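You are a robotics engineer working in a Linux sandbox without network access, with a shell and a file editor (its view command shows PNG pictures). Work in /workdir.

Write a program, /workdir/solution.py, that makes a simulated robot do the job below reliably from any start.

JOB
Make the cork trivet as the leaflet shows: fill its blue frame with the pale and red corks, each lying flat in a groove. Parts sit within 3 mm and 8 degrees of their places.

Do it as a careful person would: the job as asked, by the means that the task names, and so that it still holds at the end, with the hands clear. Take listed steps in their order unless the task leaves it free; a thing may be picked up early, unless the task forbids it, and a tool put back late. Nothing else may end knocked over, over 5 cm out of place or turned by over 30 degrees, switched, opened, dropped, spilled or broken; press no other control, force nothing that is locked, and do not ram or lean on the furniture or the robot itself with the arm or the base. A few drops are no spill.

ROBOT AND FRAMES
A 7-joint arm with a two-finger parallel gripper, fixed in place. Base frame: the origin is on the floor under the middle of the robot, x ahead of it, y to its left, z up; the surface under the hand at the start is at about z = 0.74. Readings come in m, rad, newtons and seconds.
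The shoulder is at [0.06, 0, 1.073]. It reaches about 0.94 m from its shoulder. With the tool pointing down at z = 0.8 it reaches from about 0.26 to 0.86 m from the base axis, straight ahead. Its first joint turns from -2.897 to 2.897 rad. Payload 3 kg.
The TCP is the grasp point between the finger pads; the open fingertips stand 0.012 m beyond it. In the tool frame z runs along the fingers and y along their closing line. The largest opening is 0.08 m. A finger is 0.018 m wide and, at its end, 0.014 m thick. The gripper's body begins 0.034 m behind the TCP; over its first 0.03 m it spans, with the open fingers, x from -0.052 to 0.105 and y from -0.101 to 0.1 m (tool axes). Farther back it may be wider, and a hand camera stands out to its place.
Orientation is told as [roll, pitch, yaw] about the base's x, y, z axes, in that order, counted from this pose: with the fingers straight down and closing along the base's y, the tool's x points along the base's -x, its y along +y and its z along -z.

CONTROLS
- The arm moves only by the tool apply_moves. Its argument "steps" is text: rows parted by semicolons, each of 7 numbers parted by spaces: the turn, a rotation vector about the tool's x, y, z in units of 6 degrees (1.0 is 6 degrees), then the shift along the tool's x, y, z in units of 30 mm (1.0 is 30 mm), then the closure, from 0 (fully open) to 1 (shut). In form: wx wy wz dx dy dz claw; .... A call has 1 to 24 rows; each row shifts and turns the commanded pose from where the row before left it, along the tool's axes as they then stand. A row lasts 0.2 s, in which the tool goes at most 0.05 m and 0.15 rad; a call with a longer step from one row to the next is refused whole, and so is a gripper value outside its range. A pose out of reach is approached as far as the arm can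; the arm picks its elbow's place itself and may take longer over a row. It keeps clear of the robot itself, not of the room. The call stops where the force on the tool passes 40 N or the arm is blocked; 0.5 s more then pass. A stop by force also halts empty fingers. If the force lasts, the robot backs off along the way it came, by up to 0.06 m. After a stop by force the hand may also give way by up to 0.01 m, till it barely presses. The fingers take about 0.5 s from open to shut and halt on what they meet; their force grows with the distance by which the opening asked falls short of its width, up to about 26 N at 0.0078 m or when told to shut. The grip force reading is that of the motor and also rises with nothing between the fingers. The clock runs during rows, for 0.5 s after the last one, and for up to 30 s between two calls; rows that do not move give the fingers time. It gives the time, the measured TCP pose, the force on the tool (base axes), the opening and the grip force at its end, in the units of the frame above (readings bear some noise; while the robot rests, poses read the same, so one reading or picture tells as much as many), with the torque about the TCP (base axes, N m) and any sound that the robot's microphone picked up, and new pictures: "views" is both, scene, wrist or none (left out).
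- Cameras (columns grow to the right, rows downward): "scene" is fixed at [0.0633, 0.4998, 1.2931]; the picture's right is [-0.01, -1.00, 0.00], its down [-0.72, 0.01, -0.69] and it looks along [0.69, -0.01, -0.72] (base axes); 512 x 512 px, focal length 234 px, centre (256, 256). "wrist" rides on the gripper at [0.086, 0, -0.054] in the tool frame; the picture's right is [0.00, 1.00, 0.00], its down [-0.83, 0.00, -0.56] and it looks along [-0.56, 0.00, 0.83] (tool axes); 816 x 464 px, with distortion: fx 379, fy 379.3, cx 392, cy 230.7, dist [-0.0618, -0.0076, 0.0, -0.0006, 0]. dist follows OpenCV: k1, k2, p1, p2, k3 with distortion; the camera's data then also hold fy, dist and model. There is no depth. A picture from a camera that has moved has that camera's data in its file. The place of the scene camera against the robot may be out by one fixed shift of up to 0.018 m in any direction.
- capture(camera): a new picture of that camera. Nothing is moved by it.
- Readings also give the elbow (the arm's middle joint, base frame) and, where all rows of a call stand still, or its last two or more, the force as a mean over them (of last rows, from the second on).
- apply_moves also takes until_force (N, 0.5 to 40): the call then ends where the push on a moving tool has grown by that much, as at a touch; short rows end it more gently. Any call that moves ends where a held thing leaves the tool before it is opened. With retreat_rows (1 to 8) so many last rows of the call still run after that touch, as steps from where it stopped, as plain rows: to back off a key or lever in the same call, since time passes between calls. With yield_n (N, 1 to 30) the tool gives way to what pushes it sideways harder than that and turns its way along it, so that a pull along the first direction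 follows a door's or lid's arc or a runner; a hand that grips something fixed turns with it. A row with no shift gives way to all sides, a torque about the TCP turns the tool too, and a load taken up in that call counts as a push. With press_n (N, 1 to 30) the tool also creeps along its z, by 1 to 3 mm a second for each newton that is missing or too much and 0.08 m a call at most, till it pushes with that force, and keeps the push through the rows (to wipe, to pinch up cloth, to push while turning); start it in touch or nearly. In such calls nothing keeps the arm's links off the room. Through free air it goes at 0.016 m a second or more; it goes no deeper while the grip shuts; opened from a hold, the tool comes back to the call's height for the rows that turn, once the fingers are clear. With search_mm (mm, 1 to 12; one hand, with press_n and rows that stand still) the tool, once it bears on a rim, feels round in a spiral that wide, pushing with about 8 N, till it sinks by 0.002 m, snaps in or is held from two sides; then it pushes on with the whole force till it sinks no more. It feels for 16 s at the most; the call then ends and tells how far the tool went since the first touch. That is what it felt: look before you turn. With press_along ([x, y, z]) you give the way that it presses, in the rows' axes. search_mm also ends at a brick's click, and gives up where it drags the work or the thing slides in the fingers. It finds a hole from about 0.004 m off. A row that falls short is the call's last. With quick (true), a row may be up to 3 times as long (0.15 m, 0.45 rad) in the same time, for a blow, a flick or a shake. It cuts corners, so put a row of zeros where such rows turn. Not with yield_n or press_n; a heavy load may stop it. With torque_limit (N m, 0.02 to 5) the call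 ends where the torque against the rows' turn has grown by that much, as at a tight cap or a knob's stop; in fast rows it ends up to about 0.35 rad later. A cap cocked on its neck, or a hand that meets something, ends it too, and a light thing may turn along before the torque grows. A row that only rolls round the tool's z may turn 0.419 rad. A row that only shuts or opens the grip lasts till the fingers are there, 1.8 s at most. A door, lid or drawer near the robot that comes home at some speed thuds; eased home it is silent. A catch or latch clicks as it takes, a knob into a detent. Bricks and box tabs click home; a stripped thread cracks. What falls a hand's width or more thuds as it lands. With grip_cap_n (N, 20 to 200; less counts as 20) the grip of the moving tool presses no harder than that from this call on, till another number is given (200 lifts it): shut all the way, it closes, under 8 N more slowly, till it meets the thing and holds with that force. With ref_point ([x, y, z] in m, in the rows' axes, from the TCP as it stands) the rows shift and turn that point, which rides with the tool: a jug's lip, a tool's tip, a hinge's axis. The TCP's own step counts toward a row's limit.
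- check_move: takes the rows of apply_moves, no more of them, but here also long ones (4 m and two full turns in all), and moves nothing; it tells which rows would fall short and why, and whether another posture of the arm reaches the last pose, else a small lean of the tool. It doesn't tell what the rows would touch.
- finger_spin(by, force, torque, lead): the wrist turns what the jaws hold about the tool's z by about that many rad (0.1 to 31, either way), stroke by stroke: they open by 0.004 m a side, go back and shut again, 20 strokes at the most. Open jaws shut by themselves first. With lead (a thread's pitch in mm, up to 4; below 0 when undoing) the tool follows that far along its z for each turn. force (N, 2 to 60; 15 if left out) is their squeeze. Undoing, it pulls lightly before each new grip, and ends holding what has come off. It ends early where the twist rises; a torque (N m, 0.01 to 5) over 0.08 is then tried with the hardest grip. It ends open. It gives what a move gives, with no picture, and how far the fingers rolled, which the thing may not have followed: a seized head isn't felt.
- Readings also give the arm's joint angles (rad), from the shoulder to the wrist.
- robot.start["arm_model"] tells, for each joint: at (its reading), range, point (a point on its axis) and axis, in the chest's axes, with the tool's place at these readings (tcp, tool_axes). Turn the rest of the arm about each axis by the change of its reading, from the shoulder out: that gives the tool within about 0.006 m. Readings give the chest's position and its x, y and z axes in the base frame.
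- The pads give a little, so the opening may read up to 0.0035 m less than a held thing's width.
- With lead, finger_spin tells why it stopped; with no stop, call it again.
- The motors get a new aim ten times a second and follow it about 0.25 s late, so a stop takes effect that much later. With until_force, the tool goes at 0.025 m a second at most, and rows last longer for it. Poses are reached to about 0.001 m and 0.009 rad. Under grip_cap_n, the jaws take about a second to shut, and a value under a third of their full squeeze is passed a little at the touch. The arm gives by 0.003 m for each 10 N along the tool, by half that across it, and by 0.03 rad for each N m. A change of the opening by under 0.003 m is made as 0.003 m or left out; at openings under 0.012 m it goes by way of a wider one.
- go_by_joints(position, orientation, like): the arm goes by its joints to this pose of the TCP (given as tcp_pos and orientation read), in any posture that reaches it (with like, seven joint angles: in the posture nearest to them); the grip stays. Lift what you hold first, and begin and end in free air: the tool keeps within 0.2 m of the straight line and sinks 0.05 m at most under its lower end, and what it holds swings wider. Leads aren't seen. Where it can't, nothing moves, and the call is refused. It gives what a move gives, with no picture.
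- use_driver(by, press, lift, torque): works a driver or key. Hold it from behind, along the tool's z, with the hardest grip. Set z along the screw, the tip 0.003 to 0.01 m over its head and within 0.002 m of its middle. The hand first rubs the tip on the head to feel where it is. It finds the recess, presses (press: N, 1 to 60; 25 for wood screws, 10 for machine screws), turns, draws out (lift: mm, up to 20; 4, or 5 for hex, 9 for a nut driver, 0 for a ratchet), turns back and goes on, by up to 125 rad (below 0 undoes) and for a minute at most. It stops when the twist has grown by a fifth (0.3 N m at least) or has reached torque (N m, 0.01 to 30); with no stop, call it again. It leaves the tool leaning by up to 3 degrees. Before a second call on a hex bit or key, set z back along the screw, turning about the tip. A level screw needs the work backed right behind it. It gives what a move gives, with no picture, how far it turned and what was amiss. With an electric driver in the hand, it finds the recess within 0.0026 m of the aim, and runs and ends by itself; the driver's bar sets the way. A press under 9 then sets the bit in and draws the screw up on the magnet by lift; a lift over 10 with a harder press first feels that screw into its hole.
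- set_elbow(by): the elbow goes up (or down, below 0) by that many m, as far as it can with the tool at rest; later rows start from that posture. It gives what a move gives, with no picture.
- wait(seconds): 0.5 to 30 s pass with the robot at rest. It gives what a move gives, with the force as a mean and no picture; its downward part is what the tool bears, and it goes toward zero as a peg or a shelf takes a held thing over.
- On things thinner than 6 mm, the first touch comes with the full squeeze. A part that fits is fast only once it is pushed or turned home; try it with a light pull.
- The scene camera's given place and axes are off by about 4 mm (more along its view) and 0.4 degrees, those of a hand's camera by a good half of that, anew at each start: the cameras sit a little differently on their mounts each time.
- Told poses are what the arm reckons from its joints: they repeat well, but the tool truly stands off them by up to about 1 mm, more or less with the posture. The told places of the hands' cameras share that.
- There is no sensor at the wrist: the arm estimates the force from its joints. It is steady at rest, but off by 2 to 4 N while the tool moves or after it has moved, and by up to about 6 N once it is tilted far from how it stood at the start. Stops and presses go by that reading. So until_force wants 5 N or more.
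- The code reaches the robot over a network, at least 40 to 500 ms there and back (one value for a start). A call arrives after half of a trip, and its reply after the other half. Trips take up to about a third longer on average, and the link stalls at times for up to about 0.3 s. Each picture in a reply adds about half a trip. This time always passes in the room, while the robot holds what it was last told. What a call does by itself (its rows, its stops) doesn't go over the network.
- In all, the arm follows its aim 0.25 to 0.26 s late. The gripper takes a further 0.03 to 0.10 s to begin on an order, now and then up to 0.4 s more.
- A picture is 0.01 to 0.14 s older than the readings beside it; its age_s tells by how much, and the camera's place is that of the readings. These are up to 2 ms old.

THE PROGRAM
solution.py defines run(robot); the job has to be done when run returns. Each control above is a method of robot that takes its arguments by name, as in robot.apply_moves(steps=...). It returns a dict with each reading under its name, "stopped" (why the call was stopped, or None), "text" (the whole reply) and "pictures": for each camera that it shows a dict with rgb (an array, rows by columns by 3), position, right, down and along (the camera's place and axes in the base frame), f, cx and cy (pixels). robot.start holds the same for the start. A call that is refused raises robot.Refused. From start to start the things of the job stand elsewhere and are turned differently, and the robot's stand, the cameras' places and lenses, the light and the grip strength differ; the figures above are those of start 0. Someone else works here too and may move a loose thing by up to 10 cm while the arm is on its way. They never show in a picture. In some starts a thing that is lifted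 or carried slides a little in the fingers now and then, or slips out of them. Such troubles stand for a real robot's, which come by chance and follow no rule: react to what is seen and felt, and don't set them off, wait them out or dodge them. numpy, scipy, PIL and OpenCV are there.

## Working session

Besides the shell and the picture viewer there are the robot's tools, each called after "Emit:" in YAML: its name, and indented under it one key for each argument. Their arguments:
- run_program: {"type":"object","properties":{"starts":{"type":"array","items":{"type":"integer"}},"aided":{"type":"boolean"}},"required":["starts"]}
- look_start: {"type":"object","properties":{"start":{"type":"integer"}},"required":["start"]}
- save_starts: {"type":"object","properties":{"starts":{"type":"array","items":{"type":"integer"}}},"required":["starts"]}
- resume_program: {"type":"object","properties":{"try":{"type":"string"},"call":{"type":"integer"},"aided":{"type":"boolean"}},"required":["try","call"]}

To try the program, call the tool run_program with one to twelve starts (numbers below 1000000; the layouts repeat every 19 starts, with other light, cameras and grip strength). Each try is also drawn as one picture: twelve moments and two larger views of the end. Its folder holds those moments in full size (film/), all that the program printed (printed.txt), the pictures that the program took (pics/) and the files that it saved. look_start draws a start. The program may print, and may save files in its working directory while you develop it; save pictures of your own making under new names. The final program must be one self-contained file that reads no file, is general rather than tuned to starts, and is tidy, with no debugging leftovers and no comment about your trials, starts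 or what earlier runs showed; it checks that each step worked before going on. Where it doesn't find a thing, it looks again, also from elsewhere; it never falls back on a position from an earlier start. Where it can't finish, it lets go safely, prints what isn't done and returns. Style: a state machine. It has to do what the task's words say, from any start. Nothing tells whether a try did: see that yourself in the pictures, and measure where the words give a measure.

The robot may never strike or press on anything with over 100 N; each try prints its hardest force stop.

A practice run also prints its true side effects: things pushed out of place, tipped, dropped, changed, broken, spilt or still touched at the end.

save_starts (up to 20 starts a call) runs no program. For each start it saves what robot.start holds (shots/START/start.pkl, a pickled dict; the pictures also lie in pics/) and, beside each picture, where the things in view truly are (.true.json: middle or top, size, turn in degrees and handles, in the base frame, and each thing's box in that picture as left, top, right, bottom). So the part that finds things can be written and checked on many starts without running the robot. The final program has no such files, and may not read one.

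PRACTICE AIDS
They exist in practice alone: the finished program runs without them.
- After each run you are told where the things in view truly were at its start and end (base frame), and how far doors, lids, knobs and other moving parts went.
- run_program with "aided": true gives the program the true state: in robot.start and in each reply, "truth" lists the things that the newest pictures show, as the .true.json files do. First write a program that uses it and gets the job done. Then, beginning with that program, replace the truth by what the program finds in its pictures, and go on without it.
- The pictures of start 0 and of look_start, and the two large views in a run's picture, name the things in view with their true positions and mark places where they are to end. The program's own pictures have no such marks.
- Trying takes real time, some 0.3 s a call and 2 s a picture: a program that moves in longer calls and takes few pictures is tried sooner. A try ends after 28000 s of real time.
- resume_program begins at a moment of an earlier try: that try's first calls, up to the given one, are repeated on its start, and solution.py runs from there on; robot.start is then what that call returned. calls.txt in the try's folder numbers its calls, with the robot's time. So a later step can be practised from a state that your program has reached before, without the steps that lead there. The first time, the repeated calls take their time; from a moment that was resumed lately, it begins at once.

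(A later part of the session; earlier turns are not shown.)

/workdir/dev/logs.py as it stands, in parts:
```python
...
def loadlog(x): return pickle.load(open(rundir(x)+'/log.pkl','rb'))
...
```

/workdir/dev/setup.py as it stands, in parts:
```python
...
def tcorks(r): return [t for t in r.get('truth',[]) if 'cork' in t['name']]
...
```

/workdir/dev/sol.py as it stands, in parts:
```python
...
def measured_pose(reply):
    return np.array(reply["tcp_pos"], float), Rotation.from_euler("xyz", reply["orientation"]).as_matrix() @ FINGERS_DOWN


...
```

View /workdir/runs/012_start31/film.png

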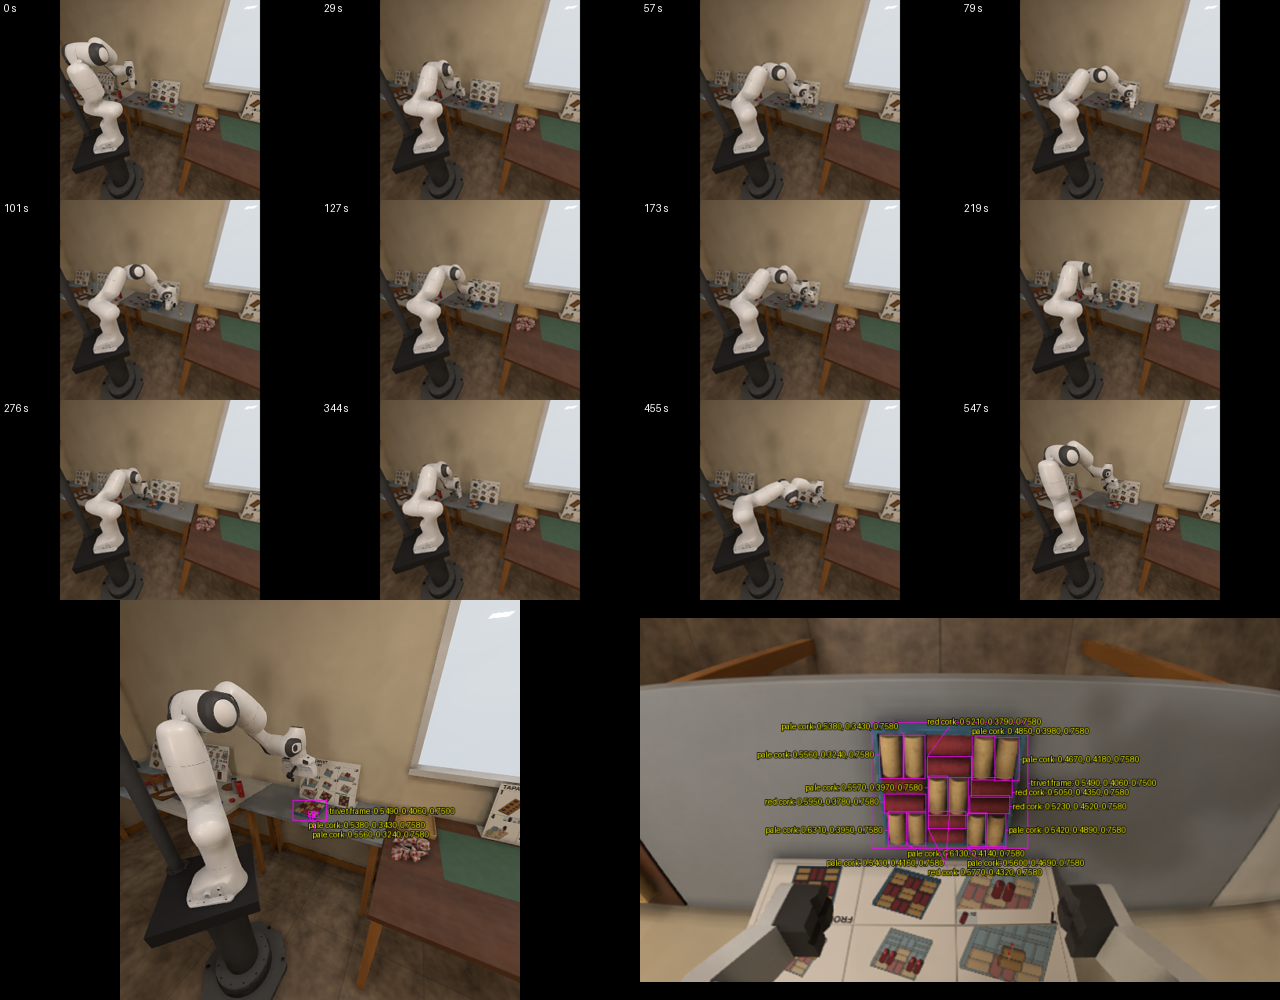

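```bash
cd /workdir/dev && cat > t_held.py <<'EOF'
from setup import *
import re
np.set_printoptions(suppress=True,linewidth=150)
for d in sorted(glob.glob(f'/workdir/runs/{sys.argv[1]}*')):
    L=loadlog(d);print(d[-12:]);last=None;E=[]
    for l in open(d+'/trace.txt'):
        if m:=re.match(r'\[(\d+)\] grip (\w+).*\] \[(.*)\] moved',l): last=m[2],m[3]
        if m:=re.match(r'\[(\d+)\] aim \(array\(\[(.*)\]\)',l):
            r=L[int(m[1])][2];tcp,ax=S.measured_pose(r);nom=np.array([0,0,17 if last[0]=='ends' else 9.])
            if not tcorks(r): continue
            t=min(tcorks(r),key=lambda t:np.linalg.norm(tcp-t['centre']));tr=(t['centre']-tcp)@ax*1e3-nom;fit=np.array(eval(m[2]))
            if np.linalg.norm(tr)<15:
                E.append(fit-tr)
                if abs(tr).max()>1.8 or abs(fit-tr).max()>1.8: print('  ',m[1],last,'true',tr.round(1),'fit',fit,'tilt',t['tilt'],t['name'])
    if E: print('   err',np.mean(E,0).round(2),np.std(E,0).round(2),len(E))
EOF
python3 t_held.py 012; python3 logs.py show 012_start29 "[153,170,171]" 2; cp ../my/a.png ../my/b.png; python3 logs.py show 012_start31 "[2,5,6,7]" 2
```

```text
/012_start25
   77 ('ends', '63.  0.  0.') true [-1.4  0.1  4.6] fit [-0.5 -0.   3.3] tilt 90 pale cork
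   err [ 0.32  0.21 -0.5 ] [0.39 0.37 0.45] 15
/012_start29
   14 ('ends', '57.  0.  0.') true [ 1.8  0.  -0. ] fit [ 0.8 -0.   0.2] tilt 90 pale cork
   60 ('sides', '119.   0.   0.') true [ 1.   0.1 -0.2] fit [-1.1 -0.   0.9] tilt 90 red cork
   132 ('ends', '60.  0.  0.') true [ 1.9  0.9 -0.9] fit [ 2.2 -0.  -2. ] tilt 90 pale cork
   err [-0.29 -0.35 -0.45] [0.87 0.37 0.68] 16
/012_start31
   32 ('sides', '-23.   0.  -0.') true [ 0.2 -0.8 -0.3] fit [-2.  -0.   1.1] tilt 90 pale cork
   59 ('ends', '11.  0.  0.') true [0.6 0.1 0.5] fit [ 1.6  0.  -1.5] tilt 90 red cork
   113 ('ends', '89. -0.  0.') true [ 1.4 -0.2 -0.1] fit [ 3.7  0.  -2.7] tilt 90 red cork
   151 ('sides', '8. 0. 0.') true [ 1.3 -0.3 -0.2] fit [ 2.7  0.  -2.4] tilt 90 pale cork
   187 ('sides', '104. -10.   0.') true [-0.  -0.1  0.9] fit [ 2.6 -0.  -3.2] tilt 90 pale cork
   err [ 0.07  0.09 -1.01] [1.26 0.33 1.28] 15
```

View /workdir/my/b.png

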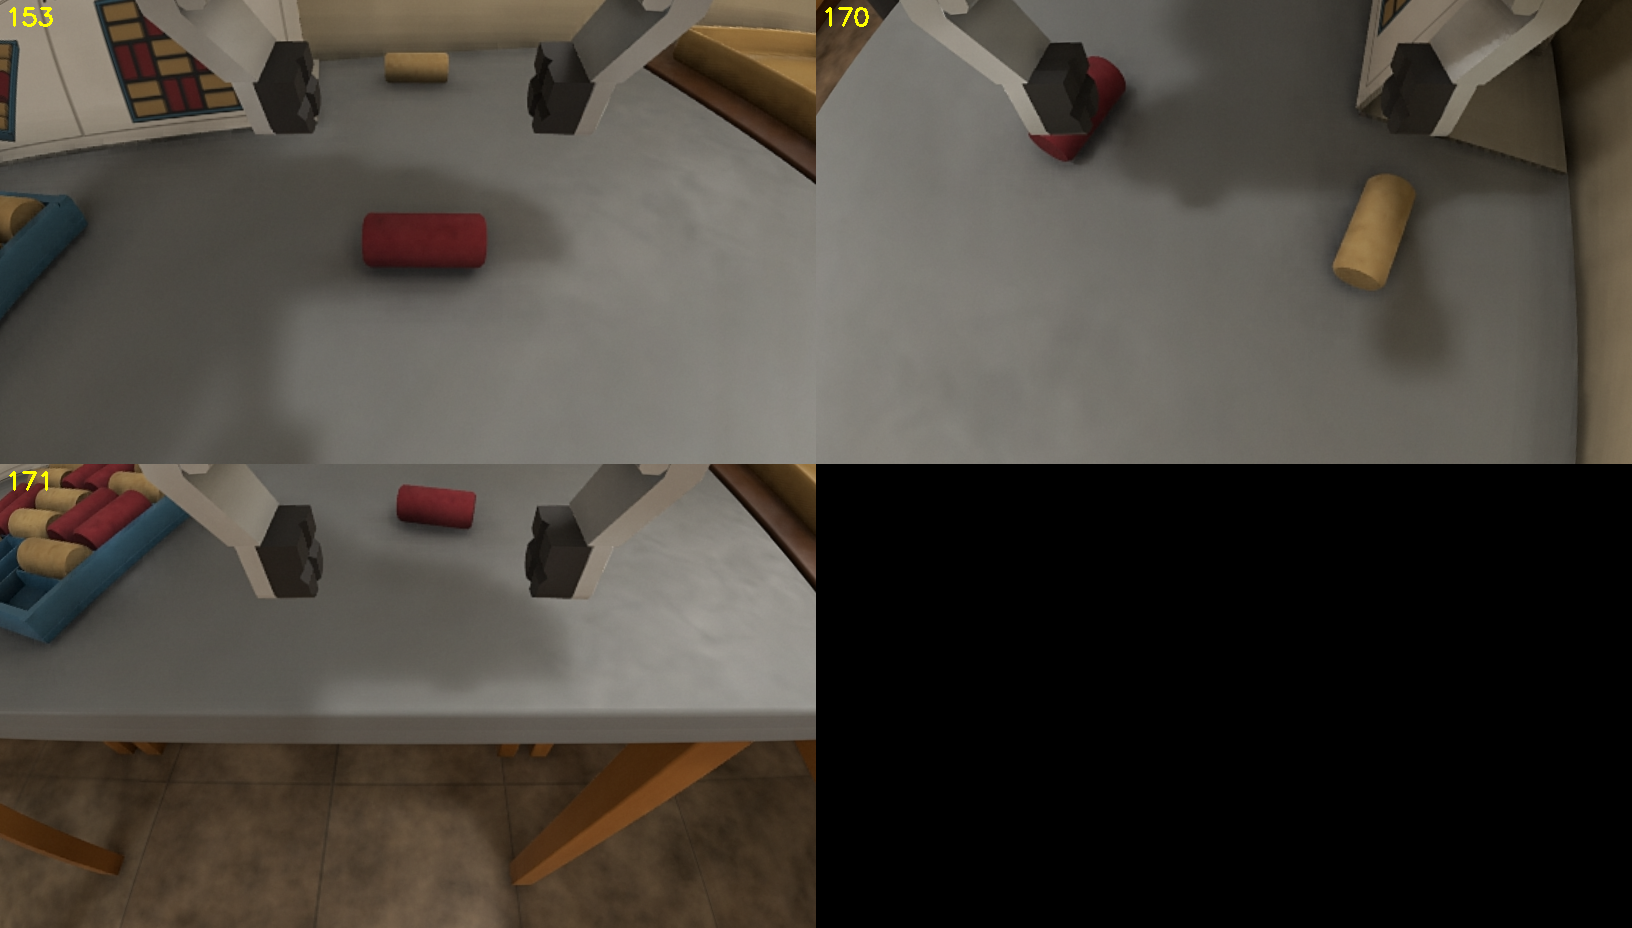

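View /workdir/my/a.png

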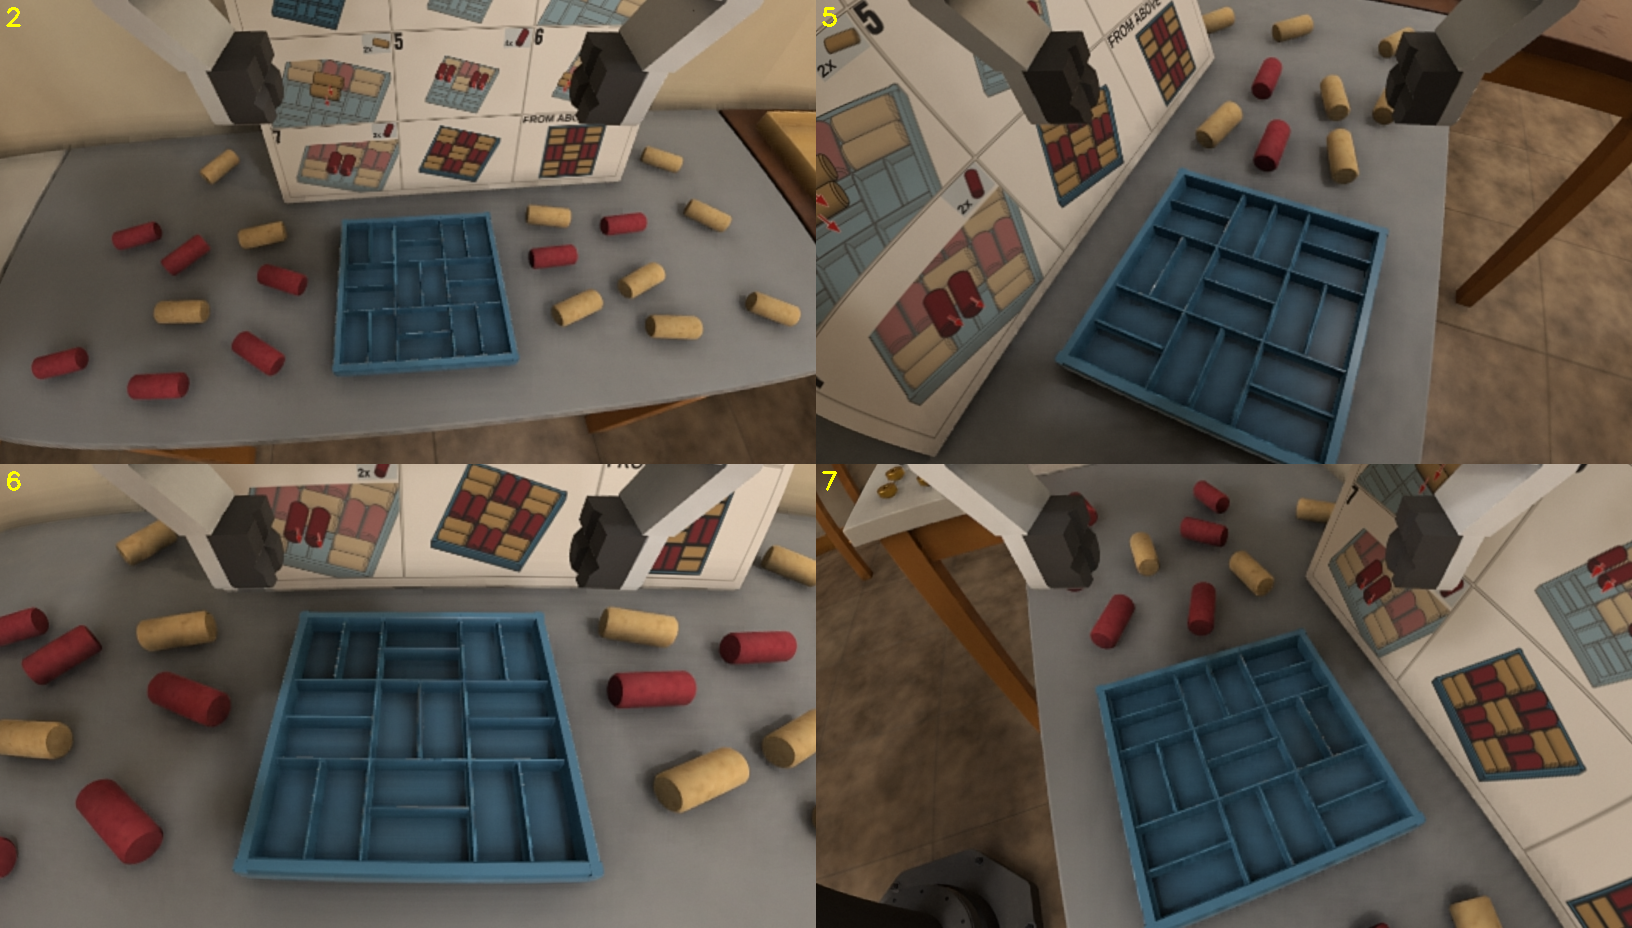

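```bash
cd /workdir; ls; ls dev src runs 2>/dev/null; wc -l src/*; cat dev/build.sh dev/deploy.sh dev/wrap.py
```

```text
dev
my
pics
runs
shots
solution.py
src
start0
dev:
build.sh
corks.pkl
deploy.sh
ed.py
faults1.py
final.py
fitframe.py
geo.py
leaf.py
logs.py
odd.sh
setup.py
sol.py
src_old
survey.pkl
t_aim.py
t_block.py
t_corks.py
t_far.py
t_far2.py
t_held.py
t_mv.py
t_plan.py
t_seat.py
t_side.py
t_survey.py
t_x.py
t_zoom.py
test_far.py
wrap.py

runs:
002_start0
003_start0
003_start3
003_start5
004_start0
006_start0
006_start1
006_start2
006_start3
006_start4
006_start5
006_start6
006_start7
006_start8
006_start9
007_start4
008_start4
008_start5
008_start8
009_start1
009_start3
009_start7
010_start10
010_start12
010_start6
011_start10
011_start12
011_start6
012_start25
012_start29
012_start31

src:
10_head.py
20_view.py
30_frame.py
35_camera.py
40_room.py
50_corks.py
55_block.py
60_arm.py
70_plan.py
80_job.py
   59 src/10_head.py
  131 src/20_view.py
  161 src/30_frame.py
   83 src/35_camera.py
  145 src/40_room.py
  207 src/50_corks.py
   98 src/55_block.py
  130 src/60_arm.py
  289 src/70_plan.py
  522 src/80_job.py
 1825 total
#!/bin/bash
# dev/sol.py keeps the DEBUG lines, dev/final.py has none
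cd /workdir && cat src/[0-9]*.py > dev/sol.py && grep -v '^ *DEBUG(' dev/sol.py | sed 's/except Interrupted as trouble:/except Interrupted:/' > dev/final.py && printf '\n\ndef DEBUG(*a):\n    pass\n' >> dev/sol.py
#!/bin/bash
cd /workdir && dev/build.sh && cat dev/sol.py ${1:+dev/$1} dev/wrap.py > solution.py && python3 -c "import ast;ast.parse(open('solution.py').read())" && wc -l solution.py


# ---- DEV LOGGING (not part of the final program)
_real_run = run


def run(robot):
    import pickle, traceback, builtins, time
    log = []

    def pack(r):
        r = dict(r)
        r["pictures"] = {k: {**p, "rgb": cv2.imencode(".png", p["rgb"], [cv2.IMWRITE_PNG_COMPRESSION, 1])[1]} for k, p in r.get("pictures", {}).items()}
        return r

    class Proxy:
        Refused = robot.Refused
        start = robot.start

        def __getattr__(self, name):
            def call(**kw):
                r = getattr(robot, name)(**kw)
                log.append((name, kw, pack(r)))
                return r
            return call
    log.append(("start", {}, pack(robot.start)))
    lines = []
    global print, DEBUG
    DEBUG = print = lambda *a: lines.append(f"[{len(log) - 1}] " + " ".join(str(x) for x in a))
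    try:
        _real_run(Proxy())
    except Exception:
        lines.append(traceback.format_exc())
    pickle.dump(log, open("log.pkl", "wb"))
    open("trace.txt", "w").write("\n".join(lines) + "\n")
    builtins.print(lines[-1][-300:] if lines else "", "| calls", len(log) - 1, "cpu", round(time.process_time()))
```

```bash
cd /workdir; cat src/10_head* src/20_view* src/30_frame*
```

```text
"""Make the cork trivet: lay ten pale and eight red corks in the blue frame, in the leaflet's order.

The program is a state machine (class Job).  Lengths are in metres, angles in radians, and places
in the robot's base frame unless a name says otherwise.
"""
import copy
import itertools
from collections import Counter
from dataclasses import dataclass, replace

import cv2
import numpy as np
from scipy.ndimage import gaussian_filter1d, map_coordinates
from scipy.optimize import least_squares
from scipy.spatial.transform import Rotation

# The parts
TABLE_Z = 0.74
CORK_RADIUS, CORK_LENGTH, CORK_CHAMFER = 0.011, 0.047, 0.0012
FRAME_HALF, FRAME_INNER_HALF, FRAME_HEIGHT = 0.0822, 0.0769, 0.020
CELL_PITCH, DIVIDER_HEIGHT, FLOOR_HEIGHT = 0.05175, 0.018, 0.007
LEAFLET_WIDTH, LEAFLET_HEIGHT = 0.42, 0.297
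PALE, RED, BLUE = "pale", "red", "blue"

# The hand
FULL_OPENING, TIP_BEYOND_TCP = 0.08, 0.012
FINGERS_DOWN = np.diag([-1.0, 1.0, -1.0])
UP = np.array([0.0, 0.0, 1.0])


def unit(v):
    return v / np.linalg.norm(v, axis=-1, keepdims=True)


def heading(yaw):
    return np.array([np.cos(yaw), np.sin(yaw), 0.0])


def yaw_of(v):
    return float(np.arctan2(v[1], v[0]))


def about_z(yaw):
    return np.column_stack([heading(yaw), heading(yaw + np.pi / 2), UP])


def wrap(angle, period=2 * np.pi):
    return (angle + period / 2) % period - period / 2


def at_height(point, height):
    """The point over `point` that lies `height` above the table."""
    return np.array([point[0], point[1], TABLE_Z + height])


def measured_pose(reply):
    return np.array(reply["tcp_pos"], float), Rotation.from_euler("xyz", reply["orientation"]).as_matrix() @ FINGERS_DOWN


# ---------------------------------------------------------------------------------- pictures

class View:
    """A picture with its camera's place, and its colours as measured against the grey table."""

    def __init__(self, picture, white=1.0):
        self.rgb = (picture["rgb"] / np.asarray(white)).astype(np.float32)
        self.origin = np.array(picture["position"], float)
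        self.axes = np.array([picture[k] for k in ("right", "down", "along")], float)
        self.focal = np.array([picture["f"], picture.get("fy", picture["f"])], float)
        self.centre = np.array([picture["cx"], picture["cy"]], float)
        self.dist = np.array(picture.get("dist", np.zeros(5)), float)
        self.size = np.array(self.rgb.shape[1::-1])
        self.hidden = np.zeros(self.rgb.shape[:2], np.uint8)

    def project(self, points):
        """Pixels of points; far outside the picture for points that the lens cannot show."""
        local = (points - self.origin) @ self.axes.T
        x, y = np.moveaxis(local[..., :2] / np.maximum(local[..., 2:], 1e-6), -1, 0)
        k1, k2, p1, p2, k3 = self.dist
        r2 = np.minimum(x * x + y * y, 3.0)
        gain = 1 + r2 * (k1 + r2 * (k2 + r2 * k3))
        bent = np.stack([x * gain + 2 * p1 * x * y + p2 * (r2 + 2 * x * x),
                         y * gain + p1 * (r2 + 2 * y * y) + 2 * p2 * x * y], -1)
        return np.where((r2 < 3.0)[..., None], bent * self.focal + self.centre, -1e4)

    def rays(self, pixels):
        matrix = np.array([[self.focal[0], 0, self.centre[0]], [0, self.focal[1], self.centre[1]], [0, 0, 1]])
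        flat = cv2.undistortPoints(np.array(pixels, float).reshape(-1, 1, 2), matrix, self.dist).reshape(-1, 2)
        return unit(np.column_stack([flat, np.ones(len(flat))]) @ self.axes)

    def beyond(self, points):
        """The places at the table's height that the points stand in front of."""
        rays = points - self.origin
        return self.origin + rays * (TABLE_Z - self.origin[2]) / np.minimum(rays[..., 2:], -1e-3)

    def shows(self, pixels, border=2):
        """Which pixels lie in the picture and are not hidden."""
        inside = np.all((pixels >= border) & (pixels < self.size - 1 - border), -1)
        index = np.where(inside[..., None], np.rint(pixels), 0).astype(int)
        return inside & (self.hidden[index[..., 1], index[..., 0]] == 0)

    def hide(self, corners):
        """Mark the convex body with these corners as standing in the way."""
        local = (corners - self.origin) @ self.axes.T
        pixels = self.project(corners[local[:, 2] > 0.01])
        pixels = pixels[pixels[:, 0] > -1e3]
        if len(pixels) >= 3:
            cv2.fillConvexPoly(self.hidden, cv2.convexHull(np.rint(pixels).astype(np.int32)), 1)

    def without(self, bodies):
        """A copy of the view in which these bodies are hidden, too."""
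        view = copy.copy(self)
        view.hidden = self.hidden.copy()
        for corners in bodies:
            view.hide(corners)
        return view

    def sample(self, pixels):
        flat = pixels.reshape(-1, pixels.shape[-2], 2).astype(np.float32)
        colours = cv2.remap(self.rgb, flat, None, cv2.INTER_LINEAR, borderMode=cv2.BORDER_REPLICATE)
        return colours.reshape(*pixels.shape[:-1], 3)

    def plan(self, points):
        """The colours at a grid of points, and which of them are in sight."""
        pixels = self.project(points)
        return self.sample(pixels), self.shows(pixels)


def grid_on_plane(centre, yaw, half_x, half_y, step):
    """A level grid of points round `centre`: columns run along `yaw`, rows to its left."""
    xs, ys = np.arange(-half_x, half_x + step / 2, step), np.arange(-half_y, half_y + step / 2, step)
    return centre + xs[None, :, None] * heading(yaw) + ys[:, None, None] * heading(yaw + np.pi / 2)


def tints(colours):
    """Log ratios of red to green and of green to blue, which do not depend on brightness."""
    logs = np.log(colours + 4.0)
    return logs[..., 0] - logs[..., 1], logs[..., 1] - logs[..., 2]


def looks(colour, colours):
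    """Which of the colours can be of a thing of that colour."""
    rg, gb = tints(colours)
    if colour == BLUE:
        return (rg < -0.2) & (rg + gb < -0.32)
    if colour == RED:
        return (rg > 0.48) & (gb < 0.15)
    return (rg + gb > 0.33) & (gb > 0.17) & (rg > 0.03) & (rg < 0.48)


def looks_grey(colours):
    rg, gb = tints(colours)
    return (abs(rg) < 0.075) & (abs(gb) < 0.085)


def strength(colour, colours):
    """A linear measure of that colour, which falls most steeply at the edge of such a thing."""
    red, green, blue = np.moveaxis(colours, -1, 0)
    return {BLUE: blue - red, RED: red - green, PALE: red - blue}[colour]


def profiles(view, pixels, normals, reach, smear=1):
    """Colours along the normals through the pixels, with the offsets and which lines are in sight."""
    offsets = np.arange(-reach - 3, reach + 3.01, 0.5)
    sideways = normals[:, ::-1] * [-1, 1]
    lines = pixels[:, None] + normals[:, None] * offsets[:, None]
    colours = np.mean([view.sample(lines + k * sideways[:, None]) for k in range(-smear, smear + 1)], 0)
    return offsets, colours, view.shows(lines)


def peaks(offsets, response):
    """Offset (to a fraction of a step), index and height of each row's highest inner value."""
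    rows = np.arange(len(response))
    index = np.argmax(response[:, 6:-6], 1) + 6
    before, top, after = (response[rows, index + k] for k in (-1, 0, 1))
    shift = 0.5 * (before - after) / np.minimum(before - 2 * top + after, -1e-6)
    is_peak = (top >= before) & (top >= after)
    return offsets[index] + 0.5 * np.clip(shift, -1, 1), index, np.where(is_peak, top, 0.0)


def find_edges(view, colour, pixels, normals, reach, smear=1):
    """Where a thing of that colour ends along each normal: offsets, and which were found."""
    offsets, colours, in_sight = profiles(view, pixels, normals, reach, smear)
    fall = -gaussian_filter1d(strength(colour, colours), 2, order=1, axis=1)
    found, index, height = peaks(offsets, fall * in_sight)
    rows = np.arange(len(pixels))
    good = (height > 0.8) & in_sight[rows, index - 5] & in_sight[rows, index + 5]
    return found, good & looks(colour, colours[rows, index - 5])


# --------------------------------------------------------------------------------- the frame

@dataclass
class Frame:
    """The frame's place.  Pale grooves run along its x axis, red ones along its y axis."""
    centre: np.ndarray
    yaw: float

    def to_world(self, local):
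        return local @ about_z(self.yaw).T + self.centre

    def to_local(self, points):
        return (points - self.centre) @ about_z(self.yaw)

    def shifted(self, change):
        return Frame(self.centre + [change[0], change[1], 0], self.yaw + change[2])

    def offset(self, other):
        """How far the other frame's corners stand from this one's at most."""
        return np.linalg.norm(other.centre - self.centre) + abs(other.yaw - self.yaw) * FRAME_HALF * np.sqrt(2)

    def distance(self, points):
        """Level distance from the frame's outline, below zero inside it."""
        over = abs(self.to_local(points)[..., :2]) - FRAME_HALF
        return np.linalg.norm(np.maximum(over, 0), axis=-1) + np.minimum(over.max(-1), 0)


def frame_relief(local):
    """Height of the empty frame over places given in its own axes."""
    cell = np.clip(np.rint(local / CELL_PITCH), -1, 1)
    x, y = np.moveaxis(abs(local - cell * CELL_PITCH), -1, 0)
    across = np.where(cell.sum(-1) % 2 == 0, y, x)
    on_divider = (across < 0.0011) | (np.maximum(x, y) > CELL_PITCH / 2 - 0.0011)
    rim = abs(local).max(-1)
    return np.select([rim > FRAME_HALF, rim > FRAME_INNER_HALF, on_divider], [0.0, FRAME_HEIGHT, DIVIDER_HEIGHT], FLOOR_HEIGHT)


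def spot_frames(view, around, half):
    """Frames that blue patches of the right size and shape suggest, the best first."""
    step = 0.003
    grid = grid_on_plane(at_height(around, FRAME_HEIGHT * 0.7), 0.0, half, half, step)
    colours, in_sight = view.plan(grid)
    blue = (looks(BLUE, colours) & in_sight).astype(np.uint8)
    blue = cv2.morphologyEx(blue, cv2.MORPH_CLOSE, np.ones((3, 3), np.uint8))
    spots = []
    for outline in cv2.findContours(blue, cv2.RETR_EXTERNAL, cv2.CHAIN_APPROX_SIMPLE)[0]:
        (column, row), sides, turn = cv2.minAreaRect(outline)
        sides = np.array(sides) * step
        if sides.min() > 0.05 and 0.12 < sides.max() < 0.24:
            misfit = abs(sides - 2 * FRAME_HALF).sum() + 0.2 * (1 - cv2.contourArea(cv2.convexHull(outline)) * step ** 2 / sides.prod())
            spots.append((misfit, Frame(at_height(grid[0, 0] + [column * step, row * step, 0], 0), np.radians(turn))))
    return sorted(spots, key=lambda spot: spot[0])


def line_samples(view, frame, local, along, across):
    """Pixels of points on lines of the frame, with the picture's normals to those lines."""
    pixels = view.project(frame.to_world(local))
    tangents = view.project(frame.to_world(local + 0.001 * along)) - pixels
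    outward = view.project(frame.to_world(local + 0.001 * across)) - pixels
    normals = unit(tangents[:, ::-1] * [-1, 1] + 1e-9)
    return pixels, normals * np.where((normals * outward).sum(1) < 0, -1, 1)[:, None]


def outline_lines(view, frame):
    """Points of the frame's outline as that view has it, with the directions along it and outwards."""
    spread = np.linspace(-0.074, 0.074, 38)
    eye = frame.to_local(view.origin)
    local, along, across = [], [], []
    for side in range(4):
        out, aside = heading(side * np.pi / 2), heading((side + 1) * np.pi / 2)
        height = 0.0 if eye @ out > FRAME_HALF else FRAME_HEIGHT
        local.append(out * FRAME_HALF + UP * height + spread[:, None] * aside)
        along.append(np.tile(aside, (len(spread), 1)))
        across.append(np.tile(out, (len(spread), 1)))
    return map(np.concatenate, (local, along, across))


def outline_marks(view, frame, reach):
    """Points of the frame's outline, where they are seen, and their normals."""
    local, along, across = outline_lines(view, frame)
    pixels, normals = line_samples(view, frame, local, along, across)
    offsets, good = find_edges(view, BLUE, pixels, normals, reach, smear=2)
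    return local[good], (pixels + normals * offsets[:, None])[good], normals[good]


def divider_lines(turned=False):
    """Points on the dividers' tops, with the directions along and across them."""
    spread = np.linspace(-0.018, 0.018, 6)
    x_axis, y_axis = np.eye(3)[:2]
    lines = []
    for i, j in itertools.product((-1, 0, 1), repeat=2):
        middle = np.array([i * CELL_PITCH, j * CELL_PITCH, DIVIDER_HEIGHT])
        lines.append((middle, x_axis, y_axis) if (i + j) % 2 == turned else (middle, y_axis, x_axis))
    for i, j in itertools.product((-1, 0, 1), (-0.5, 0.5)):
        lines.append((np.array([i * CELL_PITCH, j * CELL_PITCH, DIVIDER_HEIGHT]), x_axis, y_axis))
        lines.append((np.array([j * CELL_PITCH, i * CELL_PITCH, DIVIDER_HEIGHT]), y_axis, x_axis))
    return (np.concatenate([middle + spread[:, None] * along for middle, along, _ in lines]),
            np.repeat([line[1] for line in lines], len(spread), 0),
            np.repeat([line[2] for line in lines], len(spread), 0))


def divider_marks(view, frame, reach):
    """Points of the dividers' bright tops, where they are seen, their normals and their brightness."""
    local, along, across = divider_lines()
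    pixels, normals = line_samples(view, frame, local, along, across)
    offsets, colours, in_sight = profiles(view, pixels, normals, reach, smear=3)
    ridge = -gaussian_filter1d(np.log(colours.mean(2) + 4), 1.6, order=2, axis=1)
    found, _, height = peaks(offsets, ridge)
    good = in_sight.all(1) & (height > 0.004) & looks(BLUE, colours[:, 0]) & looks(BLUE, colours[:, -1])
    return local[good], (pixels + normals * found[:, None])[good], normals[good], height[good]


def mark_errors(view, frame, marks):
    local, pixels, normals = marks[:3]
    return ((view.project(frame.to_world(local)) - pixels) * normals).sum(1)


def fit_frame(views, guess, reaches, slack=0.02):
    """Fit the frame's outline; `slack` is how far off the guess is likely to be."""
    change = np.zeros(3)
    for reach in reaches:
        marks = [outline_marks(view, guess.shifted(change), reach) for view in views]

        def errors(values):
            return np.concatenate([*(mark_errors(view, guess.shifted(values), found) for view, found in zip(views, marks)),
                                   values / [slack, slack, slack / FRAME_HALF]])

        change = least_squares(errors, change, loss="soft_l1", x_scale=0.001).x
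    return guess.shifted(change)


def has_moved(view, frame):
    """Whether a side of the frame's outline has bare table inside it or blue outside it, or most of it is no blue rim."""
    local, _, across = outline_lines(view, frame)
    colours, in_sight = view.plan(frame.to_world(np.array([local - 0.0027 * across, local + 0.004 * across])))
    inner, outer = cv2.blur(colours, (3, 1))
    wrong = (looks_grey(inner) & in_sight[0]) | (looks(BLUE, outer) & in_sight[1])
    wrong, sought = wrong.reshape(4, -1).sum(1), in_sight.any(0).reshape(4, -1).sum(1)
    rim = (looks(BLUE, inner) & ~looks(BLUE, outer))[in_sight.all(0)]
    return bool(np.any((wrong >= 6) & (wrong > 0.3 * sought)) or rim.sum() < 0.45 * len(rim))


def seek_frame(views, old):
    """The frame, empty or not, somewhere near its old place: the square with most blue and least grey."""
    step, options = 0.003, []
    side = round(2 * FRAME_HALF / step)
    for yaw in old.yaw + np.radians(np.arange(-45, 45, 3)):
        grid = grid_on_plane(at_height(old.centre, FRAME_HEIGHT * 0.7), yaw, 0.24, 0.24, step)
        votes = sum(in_sight * (1.0 * looks(BLUE, colours) - looks_grey(colours)) for colours, in_sight in (v.plan(grid) for v in views))
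        scores = cv2.blur(votes, (side, side), borderType=cv2.BORDER_CONSTANT)
        options.append((scores.max(), Frame(at_height(grid.reshape(-1, 3)[np.argmax(scores)], 0), yaw)))
    return fit_frame(views, max(options, key=lambda option: option[0])[1], (16, 8, 4, 2))


def turn_to_weave(views, frame):
    """Of the two ways that a square outline allows, the frame whose dividers show in the views."""
    options = [frame, frame.shifted([0, 0, np.pi / 2])]
    scores = [sum(np.minimum(divider_marks(view, option, 2)[3], 0.03).sum() for view in views) for option in options]
    return options[int(np.argmax(scores))]
```

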